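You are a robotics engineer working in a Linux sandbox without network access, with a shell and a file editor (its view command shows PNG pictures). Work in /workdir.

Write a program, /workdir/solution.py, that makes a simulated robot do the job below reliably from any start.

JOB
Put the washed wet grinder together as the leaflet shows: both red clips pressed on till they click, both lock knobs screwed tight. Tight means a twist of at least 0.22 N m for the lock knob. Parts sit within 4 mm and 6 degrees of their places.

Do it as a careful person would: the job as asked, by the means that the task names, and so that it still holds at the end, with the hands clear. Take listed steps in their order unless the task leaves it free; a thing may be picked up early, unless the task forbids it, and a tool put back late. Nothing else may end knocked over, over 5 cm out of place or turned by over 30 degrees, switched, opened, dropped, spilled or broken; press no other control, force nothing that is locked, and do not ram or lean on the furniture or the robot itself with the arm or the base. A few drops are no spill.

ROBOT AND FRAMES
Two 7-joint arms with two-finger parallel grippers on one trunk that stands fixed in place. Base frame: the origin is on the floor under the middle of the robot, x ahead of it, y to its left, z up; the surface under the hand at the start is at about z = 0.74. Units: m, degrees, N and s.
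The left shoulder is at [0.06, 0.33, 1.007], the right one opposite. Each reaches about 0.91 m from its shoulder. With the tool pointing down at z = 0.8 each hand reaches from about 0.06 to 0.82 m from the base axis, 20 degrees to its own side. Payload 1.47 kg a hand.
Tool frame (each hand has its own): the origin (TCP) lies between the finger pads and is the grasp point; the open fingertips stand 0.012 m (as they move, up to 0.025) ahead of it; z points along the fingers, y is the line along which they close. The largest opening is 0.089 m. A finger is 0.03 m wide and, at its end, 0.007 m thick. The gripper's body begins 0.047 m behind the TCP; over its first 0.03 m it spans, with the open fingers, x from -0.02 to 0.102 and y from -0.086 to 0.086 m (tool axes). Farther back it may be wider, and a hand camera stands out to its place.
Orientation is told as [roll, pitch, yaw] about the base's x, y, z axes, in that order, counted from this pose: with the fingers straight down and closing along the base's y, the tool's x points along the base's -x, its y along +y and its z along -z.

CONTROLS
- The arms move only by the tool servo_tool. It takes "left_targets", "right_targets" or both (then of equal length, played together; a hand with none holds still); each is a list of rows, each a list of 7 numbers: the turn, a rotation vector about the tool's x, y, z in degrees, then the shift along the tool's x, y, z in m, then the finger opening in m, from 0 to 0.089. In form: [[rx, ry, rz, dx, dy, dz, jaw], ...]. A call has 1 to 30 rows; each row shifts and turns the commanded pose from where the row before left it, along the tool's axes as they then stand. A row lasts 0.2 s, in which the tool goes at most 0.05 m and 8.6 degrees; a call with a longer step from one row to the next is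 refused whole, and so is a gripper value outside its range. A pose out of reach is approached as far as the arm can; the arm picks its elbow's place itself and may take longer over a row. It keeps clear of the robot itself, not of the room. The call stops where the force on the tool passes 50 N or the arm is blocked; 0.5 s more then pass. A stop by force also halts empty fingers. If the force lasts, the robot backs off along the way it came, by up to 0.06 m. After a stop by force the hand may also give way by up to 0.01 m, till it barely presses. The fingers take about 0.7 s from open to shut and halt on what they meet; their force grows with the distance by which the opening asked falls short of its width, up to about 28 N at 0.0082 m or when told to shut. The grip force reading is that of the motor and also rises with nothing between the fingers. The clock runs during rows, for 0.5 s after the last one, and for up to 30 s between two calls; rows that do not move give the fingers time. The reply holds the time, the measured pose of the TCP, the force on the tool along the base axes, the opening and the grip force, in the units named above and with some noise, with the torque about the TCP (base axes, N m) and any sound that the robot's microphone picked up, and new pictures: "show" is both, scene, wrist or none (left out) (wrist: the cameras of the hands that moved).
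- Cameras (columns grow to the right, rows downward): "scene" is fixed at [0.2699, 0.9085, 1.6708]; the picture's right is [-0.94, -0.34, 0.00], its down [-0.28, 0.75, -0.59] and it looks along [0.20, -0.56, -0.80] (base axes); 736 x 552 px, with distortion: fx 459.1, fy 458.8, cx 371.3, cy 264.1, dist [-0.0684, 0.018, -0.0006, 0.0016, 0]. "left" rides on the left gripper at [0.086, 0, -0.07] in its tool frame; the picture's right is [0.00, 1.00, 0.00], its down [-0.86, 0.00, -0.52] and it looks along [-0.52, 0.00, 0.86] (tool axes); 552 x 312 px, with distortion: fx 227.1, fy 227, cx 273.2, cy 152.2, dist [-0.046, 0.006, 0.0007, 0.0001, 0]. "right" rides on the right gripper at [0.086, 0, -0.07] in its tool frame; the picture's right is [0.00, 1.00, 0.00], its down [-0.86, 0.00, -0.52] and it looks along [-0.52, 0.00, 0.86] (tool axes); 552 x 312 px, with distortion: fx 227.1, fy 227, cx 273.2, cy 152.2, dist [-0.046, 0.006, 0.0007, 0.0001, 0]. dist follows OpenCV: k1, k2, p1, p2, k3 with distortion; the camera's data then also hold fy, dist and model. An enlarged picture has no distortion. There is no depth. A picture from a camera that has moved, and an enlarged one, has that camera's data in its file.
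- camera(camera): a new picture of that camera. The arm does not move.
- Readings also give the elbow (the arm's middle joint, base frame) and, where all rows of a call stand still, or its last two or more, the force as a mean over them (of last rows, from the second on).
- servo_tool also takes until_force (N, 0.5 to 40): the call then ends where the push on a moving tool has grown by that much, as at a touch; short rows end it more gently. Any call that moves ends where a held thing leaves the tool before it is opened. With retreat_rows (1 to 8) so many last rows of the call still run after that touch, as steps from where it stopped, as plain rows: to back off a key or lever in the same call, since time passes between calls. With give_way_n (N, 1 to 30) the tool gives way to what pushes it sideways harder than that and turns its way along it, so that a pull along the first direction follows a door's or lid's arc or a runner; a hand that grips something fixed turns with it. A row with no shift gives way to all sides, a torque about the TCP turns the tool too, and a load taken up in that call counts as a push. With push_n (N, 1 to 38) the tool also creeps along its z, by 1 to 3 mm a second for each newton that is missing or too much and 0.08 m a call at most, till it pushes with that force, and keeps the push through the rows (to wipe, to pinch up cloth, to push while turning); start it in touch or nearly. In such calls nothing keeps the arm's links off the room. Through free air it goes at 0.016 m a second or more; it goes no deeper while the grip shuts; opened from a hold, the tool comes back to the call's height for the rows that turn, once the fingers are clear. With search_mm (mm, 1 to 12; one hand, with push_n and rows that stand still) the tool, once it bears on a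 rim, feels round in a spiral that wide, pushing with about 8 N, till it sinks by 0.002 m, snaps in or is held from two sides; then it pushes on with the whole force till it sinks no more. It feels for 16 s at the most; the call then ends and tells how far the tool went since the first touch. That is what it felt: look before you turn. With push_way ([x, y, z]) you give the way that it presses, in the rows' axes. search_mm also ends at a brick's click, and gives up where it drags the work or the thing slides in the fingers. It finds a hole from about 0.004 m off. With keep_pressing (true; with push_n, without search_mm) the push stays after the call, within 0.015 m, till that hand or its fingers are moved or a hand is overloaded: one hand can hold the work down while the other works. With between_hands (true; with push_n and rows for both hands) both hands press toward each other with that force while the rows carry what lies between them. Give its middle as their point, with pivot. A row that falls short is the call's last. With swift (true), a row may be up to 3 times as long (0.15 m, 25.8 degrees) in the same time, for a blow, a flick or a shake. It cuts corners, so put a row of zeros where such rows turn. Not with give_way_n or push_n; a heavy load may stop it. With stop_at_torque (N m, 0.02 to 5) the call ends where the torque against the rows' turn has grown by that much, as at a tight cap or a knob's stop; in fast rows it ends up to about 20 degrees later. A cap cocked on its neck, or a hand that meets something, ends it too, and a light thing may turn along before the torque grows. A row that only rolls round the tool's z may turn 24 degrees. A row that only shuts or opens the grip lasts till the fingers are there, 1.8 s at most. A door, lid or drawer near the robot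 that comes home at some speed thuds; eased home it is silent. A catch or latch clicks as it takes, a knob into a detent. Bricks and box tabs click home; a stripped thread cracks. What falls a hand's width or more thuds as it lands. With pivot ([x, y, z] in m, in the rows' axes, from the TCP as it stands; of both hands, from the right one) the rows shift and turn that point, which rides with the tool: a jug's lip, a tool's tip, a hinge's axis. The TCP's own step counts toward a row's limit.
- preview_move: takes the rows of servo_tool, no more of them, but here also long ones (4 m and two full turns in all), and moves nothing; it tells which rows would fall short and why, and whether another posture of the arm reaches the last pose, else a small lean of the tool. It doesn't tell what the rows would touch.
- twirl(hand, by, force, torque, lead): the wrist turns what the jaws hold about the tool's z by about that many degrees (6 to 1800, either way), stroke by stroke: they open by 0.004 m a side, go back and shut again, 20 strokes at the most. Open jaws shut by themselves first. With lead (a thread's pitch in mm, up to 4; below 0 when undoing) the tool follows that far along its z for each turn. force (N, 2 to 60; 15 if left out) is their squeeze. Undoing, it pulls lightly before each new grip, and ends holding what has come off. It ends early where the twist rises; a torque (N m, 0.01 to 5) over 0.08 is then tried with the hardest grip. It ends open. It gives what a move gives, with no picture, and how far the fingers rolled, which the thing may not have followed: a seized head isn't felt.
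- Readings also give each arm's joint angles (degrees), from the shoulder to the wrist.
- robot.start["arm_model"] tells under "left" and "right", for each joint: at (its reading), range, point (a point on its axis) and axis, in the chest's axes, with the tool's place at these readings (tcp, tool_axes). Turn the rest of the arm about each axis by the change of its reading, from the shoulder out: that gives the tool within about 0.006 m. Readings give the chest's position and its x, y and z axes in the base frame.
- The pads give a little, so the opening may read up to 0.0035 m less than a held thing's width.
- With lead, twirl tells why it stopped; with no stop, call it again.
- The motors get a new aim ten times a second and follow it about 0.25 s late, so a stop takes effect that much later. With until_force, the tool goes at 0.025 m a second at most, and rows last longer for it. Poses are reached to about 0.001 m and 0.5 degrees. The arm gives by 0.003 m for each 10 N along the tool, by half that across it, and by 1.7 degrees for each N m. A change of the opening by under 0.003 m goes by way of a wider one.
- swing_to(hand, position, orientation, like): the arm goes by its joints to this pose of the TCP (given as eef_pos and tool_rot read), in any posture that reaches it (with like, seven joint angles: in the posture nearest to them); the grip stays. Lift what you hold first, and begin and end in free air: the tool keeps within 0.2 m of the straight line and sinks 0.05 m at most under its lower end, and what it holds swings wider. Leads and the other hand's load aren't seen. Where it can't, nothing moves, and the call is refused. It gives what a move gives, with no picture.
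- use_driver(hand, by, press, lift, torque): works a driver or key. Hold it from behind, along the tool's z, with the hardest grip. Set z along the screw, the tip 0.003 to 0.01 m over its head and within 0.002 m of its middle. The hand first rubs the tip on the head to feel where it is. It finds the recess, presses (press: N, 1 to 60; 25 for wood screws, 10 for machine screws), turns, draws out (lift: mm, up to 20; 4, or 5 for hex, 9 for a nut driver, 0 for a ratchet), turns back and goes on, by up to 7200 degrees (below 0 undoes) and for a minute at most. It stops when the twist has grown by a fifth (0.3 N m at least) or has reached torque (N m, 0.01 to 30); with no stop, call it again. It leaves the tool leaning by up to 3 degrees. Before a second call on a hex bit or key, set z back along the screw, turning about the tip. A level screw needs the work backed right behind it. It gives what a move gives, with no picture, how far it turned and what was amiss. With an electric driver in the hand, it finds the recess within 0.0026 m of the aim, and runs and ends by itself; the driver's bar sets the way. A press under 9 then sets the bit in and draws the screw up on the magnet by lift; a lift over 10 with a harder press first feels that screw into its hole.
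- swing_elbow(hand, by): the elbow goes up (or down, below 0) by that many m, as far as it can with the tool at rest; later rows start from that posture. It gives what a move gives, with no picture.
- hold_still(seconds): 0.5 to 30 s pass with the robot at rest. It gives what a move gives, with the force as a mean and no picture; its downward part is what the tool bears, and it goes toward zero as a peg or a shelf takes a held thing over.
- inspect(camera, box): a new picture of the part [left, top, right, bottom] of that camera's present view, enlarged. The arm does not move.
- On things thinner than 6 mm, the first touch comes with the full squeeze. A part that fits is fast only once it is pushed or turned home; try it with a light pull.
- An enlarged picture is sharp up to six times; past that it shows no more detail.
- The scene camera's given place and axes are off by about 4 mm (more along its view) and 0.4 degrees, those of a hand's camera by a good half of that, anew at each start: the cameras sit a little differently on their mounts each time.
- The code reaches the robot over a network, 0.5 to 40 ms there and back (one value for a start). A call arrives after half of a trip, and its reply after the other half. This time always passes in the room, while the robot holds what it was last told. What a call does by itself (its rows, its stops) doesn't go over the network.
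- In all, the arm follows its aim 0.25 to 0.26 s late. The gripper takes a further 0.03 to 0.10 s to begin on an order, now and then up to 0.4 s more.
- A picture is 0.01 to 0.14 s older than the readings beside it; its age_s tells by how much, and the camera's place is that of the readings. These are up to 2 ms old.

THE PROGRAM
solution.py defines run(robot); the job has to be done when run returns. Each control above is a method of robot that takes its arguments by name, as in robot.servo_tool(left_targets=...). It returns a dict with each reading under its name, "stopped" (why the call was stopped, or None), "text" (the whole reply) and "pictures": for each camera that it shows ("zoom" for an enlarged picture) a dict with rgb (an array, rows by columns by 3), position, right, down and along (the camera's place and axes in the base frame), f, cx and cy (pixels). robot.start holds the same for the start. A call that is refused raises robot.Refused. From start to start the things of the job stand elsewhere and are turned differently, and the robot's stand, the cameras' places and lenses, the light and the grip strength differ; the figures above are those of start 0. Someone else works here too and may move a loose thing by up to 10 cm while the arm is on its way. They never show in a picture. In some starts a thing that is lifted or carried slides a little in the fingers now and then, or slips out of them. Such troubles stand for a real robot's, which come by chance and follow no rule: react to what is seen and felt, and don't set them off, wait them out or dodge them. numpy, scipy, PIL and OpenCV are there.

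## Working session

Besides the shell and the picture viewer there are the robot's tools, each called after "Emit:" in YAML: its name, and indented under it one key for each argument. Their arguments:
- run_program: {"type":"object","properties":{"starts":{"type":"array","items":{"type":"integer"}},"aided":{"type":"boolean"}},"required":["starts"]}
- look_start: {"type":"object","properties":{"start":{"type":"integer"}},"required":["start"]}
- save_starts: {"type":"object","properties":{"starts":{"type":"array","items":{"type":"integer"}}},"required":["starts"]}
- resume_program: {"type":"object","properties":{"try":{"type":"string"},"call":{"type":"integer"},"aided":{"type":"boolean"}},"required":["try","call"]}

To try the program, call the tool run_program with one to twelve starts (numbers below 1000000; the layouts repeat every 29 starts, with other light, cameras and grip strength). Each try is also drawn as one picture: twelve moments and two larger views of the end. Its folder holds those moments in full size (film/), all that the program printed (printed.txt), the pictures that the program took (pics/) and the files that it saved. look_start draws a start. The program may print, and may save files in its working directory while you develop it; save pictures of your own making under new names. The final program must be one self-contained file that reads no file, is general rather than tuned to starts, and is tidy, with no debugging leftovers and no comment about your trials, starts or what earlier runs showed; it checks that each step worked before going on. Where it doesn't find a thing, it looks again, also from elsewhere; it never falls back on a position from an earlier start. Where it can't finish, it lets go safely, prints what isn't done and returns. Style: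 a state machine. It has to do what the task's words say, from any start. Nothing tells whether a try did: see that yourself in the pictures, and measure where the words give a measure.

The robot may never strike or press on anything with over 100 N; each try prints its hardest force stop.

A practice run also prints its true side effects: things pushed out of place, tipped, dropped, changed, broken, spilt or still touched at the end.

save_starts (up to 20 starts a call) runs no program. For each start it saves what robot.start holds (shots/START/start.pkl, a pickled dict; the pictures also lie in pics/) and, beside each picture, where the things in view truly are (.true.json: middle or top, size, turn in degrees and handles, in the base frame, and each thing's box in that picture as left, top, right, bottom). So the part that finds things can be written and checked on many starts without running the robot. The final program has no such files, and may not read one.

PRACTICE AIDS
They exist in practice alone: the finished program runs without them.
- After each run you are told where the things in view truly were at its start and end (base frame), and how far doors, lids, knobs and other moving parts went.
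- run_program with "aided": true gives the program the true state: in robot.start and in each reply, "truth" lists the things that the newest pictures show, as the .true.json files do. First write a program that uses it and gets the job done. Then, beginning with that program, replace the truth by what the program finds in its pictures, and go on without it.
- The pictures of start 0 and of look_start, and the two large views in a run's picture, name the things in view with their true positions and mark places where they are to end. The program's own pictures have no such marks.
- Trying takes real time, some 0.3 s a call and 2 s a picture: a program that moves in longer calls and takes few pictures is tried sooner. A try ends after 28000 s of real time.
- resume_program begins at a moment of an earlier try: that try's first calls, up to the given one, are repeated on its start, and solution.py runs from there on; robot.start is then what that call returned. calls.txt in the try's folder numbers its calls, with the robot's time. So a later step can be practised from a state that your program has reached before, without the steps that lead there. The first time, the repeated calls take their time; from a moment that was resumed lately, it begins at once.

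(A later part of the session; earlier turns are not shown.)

```bash
cd /workdir; cat src/a_geom.py src/b_parts.py
```

```text
import contextlib
import functools
import itertools
import math

import cv2
import numpy as np
from scipy.spatial.transform import Rotation

MM = 0.001
UP = np.array([0.0, 0.0, 1.0])
TOOL_DOWN = np.diag([-1.0, 1.0, -1.0])


# ---------------------------------------------------------------- poses (4 x 4 matrices)

def pose(position=(0, 0, 0), axes=None):
    out = np.eye(4)
    out[:3, 3] = position
    if axes is not None:
        out[:3, :3] = axes
    return out


def shift(x=0.0, y=0.0, z=0.0):
    return pose((x, y, z))


def turn(axis, degrees):
    c, s = math.cos(math.radians(degrees)), math.sin(math.radians(degrees))
    i, j = {"x": (1, 2), "y": (2, 0), "z": (0, 1)}[axis]
    out = np.eye(4)
    out[i, i], out[i, j], out[j, i], out[j, j] = c, -s, s, c
    return out


def inverse(frame):
    return pose(-frame[:3, :3].T @ frame[:3, 3], frame[:3, :3].T)


def apply(frame, points):
    return np.asarray(points, float) @ frame[:3, :3].T + frame[:3, 3]


def rotation(vector):
    return cv2.Rodrigues(np.asarray(vector, float))[0]


def rotation_vector(axes):
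    return Rotation.from_matrix(axes[:3, :3]).as_rotvec()


def angle_between(a, b):
    return math.degrees(math.acos(np.clip((np.trace(a[:3, :3].T @ b[:3, :3]) - 1) / 2, -1, 1)))


def distance(a, b):
    return float(np.linalg.norm(a[:3, 3] - b[:3, 3]))


def heading(frame):
    return math.degrees(math.atan2(frame[1, 0], frame[0, 0]))


def lean(frame):
    return math.degrees(math.acos(np.clip(frame[2, 2], -1, 1)))


def wrap(degrees, period=360.0):
    return (degrees + period / 2) % period - period / 2


def unit(vectors):
    return vectors / np.maximum(np.linalg.norm(vectors, axis=-1, keepdims=True), 1e-12)


def raised(frame, height):
    return shift(z=height) @ frame


def between(a, b, share):
    swing = rotation(share * rotation_vector(inverse(a) @ b))
    return pose(a[:3, 3] + share * (b[:3, 3] - a[:3, 3]), a[:3, :3] @ swing)


def cross(a, b):
    return a[..., [1, 2, 0]] * b[..., [2, 0, 1]] - a[..., [2, 0, 1]] * b[..., [1, 2, 0]]


def tool_pose(position, yaw=0.0, pitch=0.0, roll=0.0):
    return shift(*position) @ turn("z", yaw) @ turn("y", pitch) @ turn("x", roll) @ pose(axes=TOOL_DOWN)


# ---------------------------------------------------------------- shapes (built in mm, kept in m)

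def circle(radius, x=0.0, y=0.0, count=48):
    angles = np.arange(count) * 2 * np.pi / count
    return np.c_[x + radius * np.cos(angles), y + radius * np.sin(angles)]


def rectangle(x0, x1, y0, y1, corner=0.0):
    (x0, x1), (y0, y1) = sorted((x0, x1)), sorted((y0, y1))
    corners = [(x1 - corner, y1 - corner), (x0 + corner, y1 - corner),
               (x0 + corner, y0 + corner), (x1 - corner, y0 + corner)]
    if not corner:
        return np.array(corners, float)
    arcs = np.radians(np.arange(4)[:, None] * 90 + np.linspace(0, 90, 6))
    return np.concatenate([np.c_[x + corner * np.cos(a), y + corner * np.sin(a)] for (x, y), a in zip(corners, arcs)])


class Shape:
    """Convex solids, and samples of their edges: point, tangent, and the normals of the two faces."""

    def __init__(self, spacing):
        self.spacing = spacing * MM
        self.solids = []
        self.corners = []
        self.point, self.tangent, self.first, self.second = (np.zeros((0, 3)) for _ in range(4))
        self.sharp = np.zeros(0, bool)
        self.contrast = np.zeros(0)

    def add_edges(self, starts, ends, first, second):
        lengths = np.linalg.norm(ends - starts, axis=1)
        counts = np.maximum(1, np.round(lengths / self.spacing)).astype(int)
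        edge = np.repeat(np.arange(len(starts)), counts)
        share = np.concatenate([(np.arange(n) + 0.5) / n for n in counts])[:, None]
        self.point = np.r_[self.point, starts[edge] + share * (ends - starts)[edge]]
        self.tangent = np.r_[self.tangent, unit(ends - starts)[edge]]
        self.first, self.second = np.r_[self.first, first[edge]], np.r_[self.second, second[edge]]
        self.sharp = np.r_[self.sharp, ((first * second).sum(1) < 0.8)[edge]]
        self.contrast = np.r_[self.contrast, np.zeros(len(edge))]

    def loft(self, layers, frame=np.eye(4), edges=True):
        """A convex solid through (outline, height) layers, from the bottom up."""
        rings = [apply(frame, np.c_[outline, np.full(len(outline), z)] * MM) for outline, z in layers]
        cap = np.tile(frame[:3, 2], (len(rings[0]), 1))
        bands = [unit(np.cross(np.roll(a, -1, 0) - a, b - a)) for a, b in zip(rings, rings[1:])]
        normals = np.concatenate(bands + [-cap[:1], cap[:1]])
        anchors = np.concatenate(rings[:-1] + [rings[0][:1], rings[-1][:1]])
        self.solids.append((normals, (normals * anchors).sum(1)))
        self.corners.append(np.concatenate(rings))
        if edges:
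            for ring, below, above in zip(rings, [-cap] + bands, bands + [cap]):
                self.add_edges(ring, np.roll(ring, -1, 0), below, above)
            for a, b, band in zip(rings, rings[1:], bands):
                self.add_edges(a, b, np.roll(band, 1, 0), band)
        return self

    def prism(self, outline, z0, z1, **options):
        return self.loft([(outline, z0), (outline, z1)], **options)

    def box(self, x0, x1, y0, y1, z0, z1, **options):
        return self.prism(rectangle(x0, x1, y0, y1), z0, z1, **options)

    def mark(self, outline, z, contrast=0, facing=1.0):
        """A line on a flat face (a hole's rim, or paint); contrast is 1 where it is brighter outside."""
        ring = np.c_[outline, np.full(len(outline), z)] * MM
        normal = np.tile(UP * facing, (len(ring), 1))
        known = len(self.sharp)
        self.add_edges(ring, np.roll(ring, -1, 0), normal, normal)
        self.sharp[known:] = True
        self.contrast[known:] = contrast * facing
        return self

    def hides(self, points, eye, gap=0.4 * MM):
        """Which points lie in or behind a solid as seen from the eye (all in the shape's frame)."""
        rays = eye - points
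        lengths = np.linalg.norm(rays, axis=1)
        rays = rays / lengths[:, None]
        hidden = np.zeros(len(points), bool)
        for normals, offsets in self.solids:
            room = offsets - 0.05 * MM - points @ normals.T
            slope = rays @ normals.T
            slope[np.abs(slope) < 1e-9] = 1e-9
            crossing = room / slope
            enter = np.where(slope < 0, crossing, gap).max(1)
            leave = np.where(slope > 0, crossing, np.inf).min(1)
            hidden |= (np.maximum(enter, gap) < leave) & (enter < lengths)
        return hidden

    def holds(self, points, margin=0.0):
        """For each point, in how many solids (grown by the margin) it lies."""
        return sum(((points @ normals.T - offsets).max(1) < margin).astype(int) for normals, offsets in self.solids)

    def seen_edges(self, eye):
        """The samples that are a visible outline or crease from the eye, or a mark that isn't seen too obliquely."""
        rays = unit(eye - self.point)
        first, second = (self.first * rays).sum(1), (self.second * rays).sum(1)
        least = 0.25 * (self.first == self.second).all(1)
        index = np.flatnonzero((first * second < 0) | ((first > least) & self.sharp))
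        index = index[~self.hides(self.point[index], eye)]
        if len(self.solids) > 1:
            index = index[self.holds(self.point[index], 0.05 * MM) < 2]
        return index


# ---------------------------------------------------------------- the parts (mm, origin under the middle)

TABLE = 0.74
STUD_X, STUD_Y, STUD_TOP, TOWER_TOP = 172.0, 33.0, 248.0, 222.0
DRUM_FOOT = 53.0, 15.0
STONE_AXIS = shift(z=28 * MM) @ turn("y", 90)
WIPER_BLADE = shift(-1 * MM, 6 * MM) @ turn("z", -34)


def at(x, y, z):
    return shift(x * MM, y * MM, z * MM)


def disc(radius, x=0.0, y=0.0):
    """A coarse outline round a circle, for clearance tests."""
    return circle(radius / math.cos(math.pi / 16), x, y, 16)


def square(half, x=0.0, y=0.0):
    return rectangle(x - half, x + half, y - half, y + half)


def rounded_block(x0, x1, half_width, z0, z1, radius):
    layers = [(rectangle(x0, x1, -half_width, half_width, radius + 0.5), z0)]
    for angle in np.radians([0, 30, 60, 90]):
        inset = radius * (1 - math.cos(angle))
        outline = rectangle(x0 + inset, x1 - inset, inset - half_width, half_width - inset, radius + 0.5 - inset)
        layers.append((outline, z1 - radius * (1 - math.sin(angle))))
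    return layers


def base_shapes():
    look = Shape(7).loft(rounded_block(-117, 209, 109, 66, 84, 4.8))
    look.loft(rounded_block(135.5, 207.5, 59.8, 84, TOWER_TOP, 7.5))
    look.mark(circle(102.2, count=96), 84.6, -1).mark(circle(104.95, count=96), 84.6, 1)
    look.spacing = 1.5 * MM
    look.loft([(square(7.05), 84), (square(7.05), 95.7), (square(5.5), 98)])
    bulk = Shape(8).box(-119, 213, -112, 112, 0, 84).box(135, 208, -60, 60, 84, TOWER_TOP).box(-7, 7, -7, 7, 84, 98)
    for y in (-STUD_Y, STUD_Y):
        stud, tip = circle(4, STUD_X, y, 16), circle(3, STUD_X, y, 16)
        look.loft([(stud, TOWER_TOP), (stud, STUD_TOP - 1.5), (tip, STUD_TOP)])
        bulk.prism(square(4, STUD_X, y), TOWER_TOP, STUD_TOP)
    return look, bulk


def leaflet_shapes():
    look = Shape(10).box(-210, 210, 0, 0.5, 0, 297, frame=shift(z=5 * MM) @ turn("x", -29.5))
    return look, Shape(10).loft([(rectangle(-216, 216, -8, 200), 0), (rectangle(-216, 216, 130, 165), 272)])


def coupler_shapes():
    look = Shape(2).loft([(circle(28), 0), (circle(28), 11.7), (circle(25), 16)])
    return look.mark(square(7.4), 16, 1).mark(square(7.4), 0, facing=-1), Shape(6).prism(disc(28), 0, 16)


def drum_shapes():
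    look, bulk = Shape(7), Shape(10)
    look.mark(circle(99, count=96), 110, 1).mark(circle(102, count=96), 110, -1)
    look.spacing = 2 * MM
    look.loft([(circle(6, count=16), 27), (circle(6, count=16), 63), (circle(2.9, count=16), 69)])
    for angle in range(0, 360, 15):
        bulk.box(99.3, 102, -13.5, 13.5, DRUM_FOOT[1], 110, frame=turn("z", angle))
    bulk.loft([(disc(DRUM_FOOT[0]), 0), (disc(100), DRUM_FOOT[1]), (disc(100), 27)])
    return look, bulk.prism(square(6), 27, 69)


def tipped(frame, angle):
    """The pose of the drum when it is rolled toward its +x, first over the edge of its foot, then of its wall."""
    radius, height = DRUM_FOOT
    knee = math.degrees(math.atan2(height, 102 - radius))
    for edge, share in ((at(radius, 0, 0), min(angle, knee)), (at(102, 0, height), max(0, angle - knee))):
        frame = frame @ edge @ turn("y", share) @ inverse(edge)
    return frame


def bush_shapes():
    return Shape(1.5).prism(circle(11), 0, 12).mark(circle(6.55), 12, 1), Shape(6).prism(disc(11), 0, 12)


def cradle_shapes():
    look, bulk = Shape(3), Shape(8)
    for side in (-1, 1):
        look.box(-85, 85, side * 27, side * 32.4, 0, 7.4).box(side * 73.5, side * 85, -27, 27, 0, 7.4)
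        look.box(-7.9, 7.9, side * 12.8, side * 68, 0, 7.4)
        peg = square(3.45, 0, side * 60)
        look.loft([(peg, 7.4), (peg, 31.8), (square(2.3, 0, side * 60), 34.3)])
        look.box(side * 82, side * 85, -4.5, 4.5, 7.4, 61.3).box(side * 73.5, side * 82, -4.5, 4.5, 7.4, 16)
        look.box(side * 9, side * 24.5, -4.6, 4.6, 5.5, 16)
        for x0, x1, z0, z1 in ((73.5, 85, 7.4, 61.3), (7, 24.5, 5.5, 39.8)):
            for y in (-1, 1):
                cheek, mouth = (rectangle(side * x0, side * x1, y * inner, y * 10.45) for inner in (4.6, 7))
                look.loft([(cheek, z0), (cheek, z1 - 4.4), (mouth, z1)])
        bulk.box(side * 73.5, side * 85, -10.5, 10.5, 0, 61.5).prism(square(4, 0, side * 60), 0, 34.5)
    look.prism(circle(13.5, count=24), 5.5, 39.8).prism(circle(10, count=24), 39.8, 101.5)
    look.spacing = 1.5 * MM
    tang = rectangle(-9, 9, -4, 4)
    look.loft([(tang, 101.5), (tang, 115), (rectangle(-7.2, 7.2, -2.1, 2.1), 118)])
    bulk.box(-85, 85, -32.5, 32.5, 0, 7.5).box(-8, 8, -68, 68, 0, 7.5).box(-24.5, 24.5, -13.5, 13.5, 0, 40)
    return look, bulk.prism(disc(10), 40, 118)


def stone_shapes():
    look = Shape(2).loft([(circle(26.4), -23), (circle(28), -21.4), (circle(28), 21.4), (circle(26.4), 23)], STONE_AXIS)
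    for z0, z1 in ((-32, -23), (23, 32)):
        look.prism(circle(4, count=12), z0, z1, frame=STONE_AXIS)
    return look, Shape(8).prism(disc(28), -23, 23, frame=STONE_AXIS).prism(square(4), -32, 32, frame=STONE_AXIS)


def clip_shapes():
    look = Shape(1.2).box(-8.35, 8.35, -13.4, 13.4, 0, 17.5).mark(rectangle(-5.95, 5.95, -10.9, 10.9), 0, facing=-1)
    return look, Shape(6).box(-8.5, 8.5, -13.5, 13.5, 0, 18)


def wiper_shapes():
    look, bulk = (Shape(spacing).box(-8.8, 8.8, -7.9, 7.9, 0, 44).box(-1.7, 1.7, 0, 29.3, 0, 34, frame=WIPER_BLADE)
                  for spacing in (1.5, 6))
    return look.mark(square(3.9), 0, facing=-1), bulk


def lid_shapes():
    look = Shape(7).mark(circle(104, count=96), 9.8).prism(circle(19.5), 9.8, 24).mark(circle(12), 24, 1)
    return look, Shape(10).prism(disc(104), 0, 10).prism(disc(20), 10, 24)


def arm_shapes():
    look = Shape(4).prism(rectangle(-21.6, 160, -19.9, 19.9, 8), 0, 13).prism(rectangle(148.2, 197.8, -53.6, 53.6, 10), 0, 13)
    look.spacing = 1.5 * MM
    look.mark(rectangle(-9.85, 9.85, -4.9, 4.9), 13, 1)
    for y in (-STUD_Y, STUD_Y):
        look.mark(circle(4.7, STUD_X, y, 20), 13, 1)
    return look, Shape(8).box(-22, 150, -20, 20, 0, 13).box(148, 198, -54, 54, 0, 13)


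def knob_shapes():
    look = Shape(2).loft([(circle(15.7), 7), (circle(15.7), 21), (circle(15), 22)]).prism(circle(10), 0, 7)
    return look.mark(circle(4, count=16), 0, facing=-1), Shape(6).prism(disc(16.5), 0, 22)


def pedestal_shapes():
    shape = Shape(20).prism(disc(70), 0, 330)
    return shape, shape


class Kind:
    """A sort of part: `look` is its shape for the cameras, `bulk` for clearance; it repeats every `period` degrees.

    `tint` is its colour against the worktop: log ratios of brightness, red to green and blue to green.
    `falls` are the ways (tilt, roll) in which it may come to lie if it is dropped."""

    def __init__(self, name, shapes, count, period, tint, falls=()):
        self.name, self.count, self.period, self.tint = name, count, period, np.array(tint)
        self.look, self.bulk = shapes
        corners = np.concatenate(self.bulk.corners)
        self.low, self.high = corners.min(0), corners.max(0)
        self.middle = (self.low + self.high) / 2
        self.radius = float(np.linalg.norm((corners - self.middle)[:, :2], axis=1).max())
        self.box = np.array(list(itertools.product(*zip(self.low, self.high))))
        self.rests = [np.eye(4)] + [self.resting(tilt, roll) for tilt, roll in falls]

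    def resting(self, tilt, roll):
        """Its pose on a surface when it is rolled about its own z, then tilted about y."""
        frame = turn("y", tilt) @ turn("z", roll)
        return raised(frame, -apply(frame, np.concatenate(self.look.corners))[:, 2].min())


BASE = Kind("grinder base", base_shapes(), 1, 360, (0.5, 0.0, 0.0))
LEAFLET = Kind("leaflet", leaflet_shapes(), 1, 360, (0.2, 0.0, 0.0))
COUPLER = Kind("black coupler", coupler_shapes(), 1, 90, (-0.65, 0.0, 0.04), [(90, 0), (180, 0)])
DRUM = Kind("grinder drum", drum_shapes(), 1, 0, (-0.65, 0.0, 0.0))
BUSH = Kind("white bush", bush_shapes(), 1, 0, (0.25, 0.0, 0.0), [(90, 0)])
CRADLE = Kind("roller cradle", cradle_shapes(), 1, 180, (-0.45, -0.38, 0.45))
STONE = Kind("roller stone", stone_shapes(), 2, 180, (-0.4, 0.0, 0.02), [(68.1, 0)])
CLIP = Kind("red clip", clip_shapes(), 2, 180, (-0.4, 0.92, 0.0), [(90, 0), (90, 90), (180, 0)])
WIPER = Kind("green wiper", wiper_shapes(), 2, 360, (-0.55, -0.45, -0.27),
             [(90, 90), (90, 180), (90, -135.7), (90, 12.1), (180, 0)])
LID = Kind("drum lid", lid_shapes(), 1, 0, (-0.2, 0.0, 0.0))
ARM = Kind("lock arm", arm_shapes(), 1, 360, (0.45, 0.0, -0.03))
KNOB = Kind("lock knob", knob_shapes(), 2, 0, (-0.78, 0.0, 0.02), [(90, 0), (50.8, 0), (180, 0)])
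PEDESTAL = Kind("arm pedestal", pedestal_shapes(), 2, 0, (0.5, 0.0, 0.0))
LARGE = (BASE, DRUM, LID, ARM)
SMALL = (CRADLE, WIPER, CLIP, COUPLER, KNOB, STONE, BUSH)


SEEN, CLEAR, SURE = 0.3, 0.37, 0.5


class Thing:
    """A thing in the room: `score` tells how surely it was seen; a fitted part has a `seat` on its `support`.

    It is `upset` if it may have been disturbed since it was last looked at from all sides."""

    def __init__(self, kind, frame, score=1.0):
        self.kind, self.frame, self.score, self.upset = kind, frame, score, False
        self.sighting = self.support = self.seat = self.in_hand = None

    @property
    def middle(self):
        return apply(self.frame, self.kind.middle)

    @property
    def top(self):
        return float(apply(self.frame, self.kind.box)[:, 2].max())

    def gap(self, points, cap):
        """The least distance from any of the points to this thing, if under `cap`."""
        local = apply(inverse(self.frame), points)
        local = local[((local > self.kind.low - cap) & (local < self.kind.high + cap)).all(1)]
        if not len(local):
            return cap
        return min(cap, *(float((local @ normals.T - offsets).max(1).min()) for normals, offsets in self.kind.bulk.solids))


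# ---------------------------------------------------------------- the hand (tool frame)

def tip_reach(opening):
    """How far the fingertips stand ahead of the TCP; the linkage swings them forward as it shuts."""
    return math.sqrt(0.055 ** 2 - (0.0355 - (0.089 - opening) / 2) ** 2) - 0.030


def finger_shape(opening, grow=0.0):
    half, tip = opening / 2 / MM, tip_reach(opening) / MM
    knuckle_y = half + np.interp(opening, [0.02, 0.06, 0.089], [52, 47, 41.5])
    knuckle_z = tip - np.interp(opening, [0, 0.02, 0.06, 0.089], [61, 68, 77, 80])
    shape = Shape(5)
    for side in (-1, 1):
        shape.box(-15 - grow, 15 + grow, side * (half - grow), side * (half + 7 + grow), tip - 38, tip + grow)
        shape.box(-8 - grow, 8 + grow, side * (half + 7), side * (half + 14 + grow), tip - 40, tip - 9 + grow)
        shape.loft([(rectangle(-13, 13, side * (half + 3), side * knuckle_y), knuckle_z - 6),
                    (rectangle(-13, 13, side * (half + 3), side * knuckle_y), knuckle_z + 4),
                    (rectangle(-14, 14, side * (half + 3), side * (half + 19)), tip - 39)])
    return shape


def palm_points():
    shape = Shape(7)
    for z0, z1 in ((-75, -47), (-103, -75), (-131, -103), (-160, -131)):
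        shape.loft([(rectangle(np.interp(z, [-160, -47], [-38, -20]), np.interp(z, [-160, -47], [38, 29]), -52, 52), z)
                    for z in (z0, z1)])
    shape.box(-57, -32, -13, 13, -120, -82)
    camera = shift(92 * MM, 0, -83 * MM) @ turn("y", -31)
    shape.box(-13, 13, -13, 13, -13, 13, frame=camera).box(-72, -13, -5, 5, -5, 5, frame=camera)
    return shape.point


PALM = palm_points()


@functools.lru_cache(maxsize=None)
def hand_points(millimetres):
    """Points on the fingertips, and on the rest of the hand, at that opening."""
    points = finger_shape(millimetres * MM).point
    low = points[:, 2] > tip_reach(millimetres * MM) - 0.0385
    return points[low], np.r_[points[~low], PALM]
```

```bash
cd /workdir; cat src/d_arm.py
```

```text
# ---------------------------------------------------------------- the arms

WIDE = 0.089
CAMERA = pose((0.0856, 0, -0.07), np.array([[0, 1, 0], [-0.8558, 0, -0.5173], [-0.5173, 0, 0.8558]]).T)
REACH = 0.645
SHORT = "the arm fell short"


class Setback(Exception):
    """Something didn't go as it should."""


class Hand:
    """One arm: its readings, its kinematics and its moves."""

    def __init__(self, rig, side):
        self.rig, self.side = rig, side
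        start = rig.robot.start
        model = start["arm_model"][side]
        chest = pose(start["chest position"], np.array(start["chest axes"]).T)
        self.home = np.radians(model["at"])
        self.limits = np.radians(model["range"])
        self.pivots = apply(chest, model["point"])
        self.axes = unit(np.array(model["axis"]) @ chest[:3, :3].T)
        self.crosses = np.array([np.cross(np.eye(3), axis) for axis in self.axes])
        self.rest = chest @ pose(model["tcp"], Rotation.from_matrix(np.array(model["tool_axes"]).T).as_matrix())
        self.shoulder = self.pivots[1]
        self.mount = np.eye(4)
        self.jaw = WIDE
        self.bias = np.zeros(3)
        self.load = None
        self.calibrated = False
        self.park = tool_pose((0.33, 0.55, TABLE + 0.36) if side == "left" else (0.33, -0.38, TABLE + 0.4), 180)
        self.command = np.eye(4)
        self.lens = self.as_view(start["pictures"][side])
        self.command = self.tool

    # readings

    def reading(self, name):
        return self.rig.reply[f"{self.side}_{name}"]

    @property
    def tool(self):
        roll, pitch, yaw = self.reading("tool_rot")
        return tool_pose(self.reading("eef_pos") + self.bias, yaw, pitch, roll)

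    @property
    def joints(self):
        return np.radians(self.reading("joint angles"))

    @property
    def width(self):
        return self.reading("grip_width")

    @property
    def force(self):
        return np.array(self.reading("contact_force"))

    def is_at(self, goal):
        return distance(self.tool, goal) < 0.006 and angle_between(self.tool, goal) < 2.5

    # kinematics

    def chain(self, joints):
        """The joints' pivots and axes, and the tool's pose."""
        change = (joints - self.home)[:, None, None]
        turns = np.eye(3) + np.sin(change) * self.crosses + (1 - np.cos(change)) * self.crosses @ self.crosses
        axes, offset = np.eye(3), np.zeros(3)
        pivots, directions = np.zeros((7, 3)), np.zeros((7, 3))
        for i in range(7):
            pivots[i], directions[i] = axes @ self.pivots[i] + offset, axes @ self.axes[i]
            axes = axes @ turns[i]
            offset = pivots[i] - axes @ self.pivots[i]
        return pivots, directions, pose(offset, axes) @ self.rest

    def stretch(self, joints):
        return np.linalg.norm(self.chain(joints)[0][5] - self.shoulder)

    def solve(self, goal, joints, level_elbow=False, reach=REACH):
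        """The joint angles for a tool pose that are nearest to those given, or None."""
        joints = joints.copy()
        for count in range(30):
            pivots, axes, tool = self.chain(joints)
            error = np.r_[goal[:3, 3] - tool[:3, 3], 0.25 * cv2.Rodrigues(goal[:3, :3] @ tool[:3, :3].T)[0][:, 0]]
            jacobian = np.c_[cross(axes, tool[:3, 3] - pivots), 0.25 * axes].T
            back = jacobian.T @ np.linalg.inv(jacobian @ jacobian.T + 1e-4 * np.eye(6))
            untwist = -joints[2] * np.eye(7)[2] * (level_elbow and count < 15)
            swivel = untwist - back @ (jacobian @ untwist)
            if np.linalg.norm(error) < 1e-3 and np.abs(swivel).max() < 0.02:
                free = (joints[:6] > self.limits[:6, 0] + 0.1) & (joints[:6] < self.limits[:6, 1] - 0.1)
                return joints if free.all() and np.linalg.norm(pivots[5] - self.shoulder) < reach else None
            step = back @ error + swivel
            joints += step * min(1.0, 0.5 / np.abs(step).max())
        return None

    def posture(self, goal):
        """Joint angles for a tool pose with the elbow up, or None."""
        x, y, z = goal[:3, 3] - 0.247 * goal[:3, 2] - self.shoulder
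        if math.hypot(x, y, z) > 0.73:
            return None
        joints = np.array([math.atan2(y, x) * self.axes[0, 2], 0.3, 0.0, 1.2, 0.0, 0.9, 0.0])
        _, axes, tool = self.chain(joints)
        joints[6] = math.atan2(cross(tool[:3, 0], goal[:3, 0]) @ axes[6], tool[:3, 0] @ goal[:3, 0])
        joints = self.solve(goal, joints, level_elbow=True)
        if joints is None:
            return None
        joints[6] = wrap(joints[6], 2 * np.pi)
        return joints if abs(joints[6]) < math.radians(160) else None

    def plain_postures(self, height):
        """Pairs of a pose, at that height with the tool pointing down, and its joint angles; the nearest come first."""
        x, y, _ = self.tool[:3, 3] - self.shoulder
        ahead = shift(*self.shoulder[:2]) @ turn("z", math.degrees(math.atan2(y, x)))
        goals = [ahead @ tool_pose((radius, 0, height), spin) for radius in (0.46, 0.34) for spin in (90, 180, 270)]
        pairs = [(goal, joints) for goal in goals if (joints := self.posture(goal)) is not None]
        return sorted(pairs, key=lambda pair: np.linalg.norm(pair[1] - self.joints))

    def above(self, frame, height):
        """The pose lifted by that much; where the arm is too short for it, the tool leans outward."""
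        x, y, _ = frame[:3, 3] - self.shoulder
        for angle in np.radians(range(0, 25, 4)):
            lifted = pose(frame[:3, 3] + height * UP, rotation(angle * unit(np.array([y, -x, 0]))) @ frame[:3, :3])
            joints = self.posture(lifted)
            if joints is not None and self.stretch(joints) < REACH - 0.01:
                return lifted
        return raised(frame, height)

    def levelled(self, joints):
        """The same tool pose with the elbow up; None if the elbow is about there already."""
        pivots, _, tool = self.chain(joints)
        level = self.solve(tool, joints, level_elbow=True) if abs(joints[2]) < 1.2 else None
        if level is None:
            level = self.posture(tool)
        return level if level is not None and np.linalg.norm(self.chain(level)[0][3] - pivots[3]) > 0.05 else None

    def links(self, joints):
        """Points along the middle of the arm, from the elbow to the gripper."""
        pivots, axes, tool = self.chain(joints)
        knee = apply(tool, [0, 0, -0.247])
        lines = [(pivots[2], pivots[3], 2), (pivots[3], pivots[5], 10), (pivots[5], knee, 3),
                 (knee, apply(tool, [0, 0, -0.19]), 3)]
        lines += [(pivots[i] - 0.03 * axes[i], pivots[i] + 0.03 * axes[i], 2) for i in (3, 5)]
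        return np.concatenate([np.linspace(a, b, count) for a, b, count in lines])

    def outline(self, joints):
        """Like links, with the upper arm, the gripper and its camera."""
        pivots, _, tool = self.chain(joints)
        gripper = [[0, 0, -0.12], [0, 0.035, -0.05], [0, -0.035, -0.05], [0, 0, -0.02], [0.055, 0, -0.09]]
        return np.r_[np.linspace(self.shoulder, pivots[2], 6), self.links(joints), apply(tool, gripper)]

    def sweep(self, goal, goal_joints, bulge=0.0):
        """Poses from the present one to the goal, round the shoulder, the wrist turning the way its range allows."""
        ends = []
        for frame, joints in ((self.tool, self.joints), (goal, goal_joints)):
            x, y, z = frame[:3, 3] - self.shoulder
            yaw, pitch, roll = Rotation.from_matrix(frame[:3, :3] @ TOOL_DOWN).as_euler("ZYX", degrees=True)
            pivots = self.chain(joints)[0]
            forearm = pivots[5] - pivots[3]
            spin = math.degrees(math.atan2(forearm[1], forearm[0]) + joints[6] * self.axes[6, 2]) + 180
            ends.append(np.array([math.hypot(x, y), math.atan2(y, x), z, spin + wrap(yaw - spin), pitch, roll]))
        first, change = ends[0], ends[1] - ends[0]
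        length = math.hypot(change[0], (first[0] + change[0] / 2) * change[1], change[2], 2 * bulge)
        poses = []
        for share in np.linspace(0, 1, 2 + int(max(length / 0.02, np.abs(change[3:]).sum() / 10))):
            radius, bearing, z, *angles = first + share * change
            radius += bulge * math.sin(math.pi * share)
            poses.append(tool_pose(self.shoulder + [radius * math.cos(bearing), radius * math.sin(bearing), z], *angles))
        return poses

    # moves

    def servo(self, rows, **options):
        """Play rows. The joints land a little beside the commanded pose, so that pose is tracked by a running mean."""
        rows = [[float(value) for value in row] for row in rows]
        reply = self.rig.call("servo_tool", **{f"{self.side}_targets": rows}, **options)
        for row in rows:
            self.command = self.command @ pose(row[3:6], rotation(np.radians(row[:3])))
        if reply["stopped"] or distance(self.command, self.tool) > 3 * MM or angle_between(self.command, self.tool) > 1:
            self.command = self.tool
        elif np.any(np.array(rows)[:, :6]):
            self.command = between(self.command, self.tool, 0.3)
        return reply

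    def use(self, control, **arguments):
        reply = self.rig.call(control, hand=self.side, **arguments)
        self.command = self.tool
        return reply

    def rows_along(self, poses, pace, spin=8.0):
        """Rows through the poses from the present one; `pace` is the longest step, eased at both ends."""
        poses = [self.command] + list(poses)
        costs = [max(distance(a, b) / pace, angle_between(a, b) / spin, 1e-6) for a, b in zip(poses, poses[1:])]
        marks = np.r_[0, np.cumsum(costs)]
        steps = np.ones(max(1, math.ceil(marks[-1])))
        if pace > 0.012 and len(steps) > 1:
            steps = np.r_[0.5, np.ones(max(0, math.ceil(marks[-1] - 1.25))), 0.55, 0.2]
        rows, last = [], poses[0]
        for mark in np.cumsum(steps) / steps.sum() * marks[-1]:
            i = min(int(np.searchsorted(marks, mark)), len(poses) - 1)
            here = between(poses[i - 1], poses[i], (mark - marks[i - 1]) / costs[i - 1])
            step, last = inverse(last) @ here, here
            rows.append([*np.degrees(rotation_vector(step)), *step[:3, 3], self.jaw])
        return rows

    def follow(self, poses, pace=0.045, spin=8.0, **options):
        """Go through the poses; tells why the move ended early, or None."""
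        rows = self.rows_along(poses, pace, spin)
        for first in range(0, len(rows), 30):
            reply = self.servo(rows[first:first + 30], **options)
            if reply["stopped"] or "out of reach" in reply["text"]:
                return reply["stopped"] or SHORT
        return None

    def go(self, poses, pace=0.045, spin=8.0, **options):
        stopped = self.follow(poses, pace, spin, **options)
        if stopped:
            raise Setback(stopped)

    def feel(self, poses, pace, force):
        """Go through the poses till something is touched; tells whether it was."""
        stopped = self.follow(poses, pace, until_force=force)
        if stopped and "force" not in stopped:
            raise Setback(stopped)
        return bool(stopped)

    def press_down(self, force, rows, **options):
        way = [float(value) for value in -self.tool[2, :3]]
        self.servo([[0] * 6 + [self.jaw]] * rows, push_n=force, push_way=way, **options)
        self.command = self.tool

    def wait(self, rows=1):
        self.servo([[0] * 6 + [self.jaw]] * rows)

    def raise_elbow(self):
        if self.levelled(self.joints) is not None:
            self.use("swing_elbow", by=0.15)

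    def swing(self, goal, joints):
        """Go by the joints to a plain posture."""
        self.use("swing_to", position=(goal[:3, 3] - self.bias).tolist(), like=np.degrees(joints).tolist(),
                 orientation=[0.0, 0.0, wrap(heading(goal) + 180)])

    def set_jaw(self, opening):
        self.jaw = float(np.clip(opening, 0, WIDE))
        return self.servo([[0] * 6 + [self.jaw]])

    # the camera

    def aim(self, point, range_, spin, outward):
        """The tool pose from which the camera looks straight at the point; the tool leans `outward` of the shoulder."""
        x, y, _ = point - self.shoulder
        frame = turn("z", math.degrees(math.atan2(y, x))) @ turn("y", -outward) @ tool_pose((0, 0, 0), spin)
        return shift(*(point - apply(frame @ CAMERA, [0, 0, range_]))) @ frame

    def as_view(self, picture):
        view = View(picture, self.mount)
        view.tool = view.stated @ inverse(CAMERA)
        change = view.tool[:3, 3] - self.tool[:3, 3]
        self.bias, self.command = self.bias + change, shift(*change) @ self.command
        view.screens = [(finger_shape(self.width, 1.2), view.tool)]
        return view

    def picture(self):
        return self.as_view(self.rig.call("camera", camera=self.side)["pictures"][self.side])

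    def close_up(self, points):
        """An enlarged picture of the points, or None if they are out of view."""
        lens = self.lens
        local = apply(inverse(self.tool @ CAMERA @ self.mount), points)
        pixels = np.stack(lens.pixels(*local[local[:, 2] > 0.02].T), -1)
        if not len(pixels):
            return None
        size = np.array([lens.width, lens.height])
        low, high = np.clip(pixels.min(0), 0, size), np.clip(pixels.max(0), 0, size)
        if (high - low).min() < 3:
            return None
        half = size / 2 * np.clip(((high - low) / size).max(), 1 / 6, 1)
        centre = np.clip((low + high) / 2, half, size - half)
        box = [int(value) for value in np.round(np.r_[centre - half, centre + half])]
        return self.as_view(self.rig.call("inspect", camera=self.side, box=box)["pictures"]["zoom"])


class Rig:
    """The robot, with its latest readings."""

    def __init__(self, robot):
        self.robot, self.reply, self.sounds = robot, robot.start, []
        self.hands = self.left, self.right = Hand(self, "left"), Hand(self, "right")

    def other(self, hand):
        return self.right if hand is self.left else self.left

    def call(self, control, **arguments):
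        try:
            reply = getattr(self.robot, control)(**arguments)
        except self.robot.Refused as refusal:
            raise Setback(f"{control} was refused: {refusal}") from refusal
        self.reply = {**self.reply, **reply}
        self.sounds += [line for line in reply["text"].splitlines() if line.startswith("heard")]
        return reply
```

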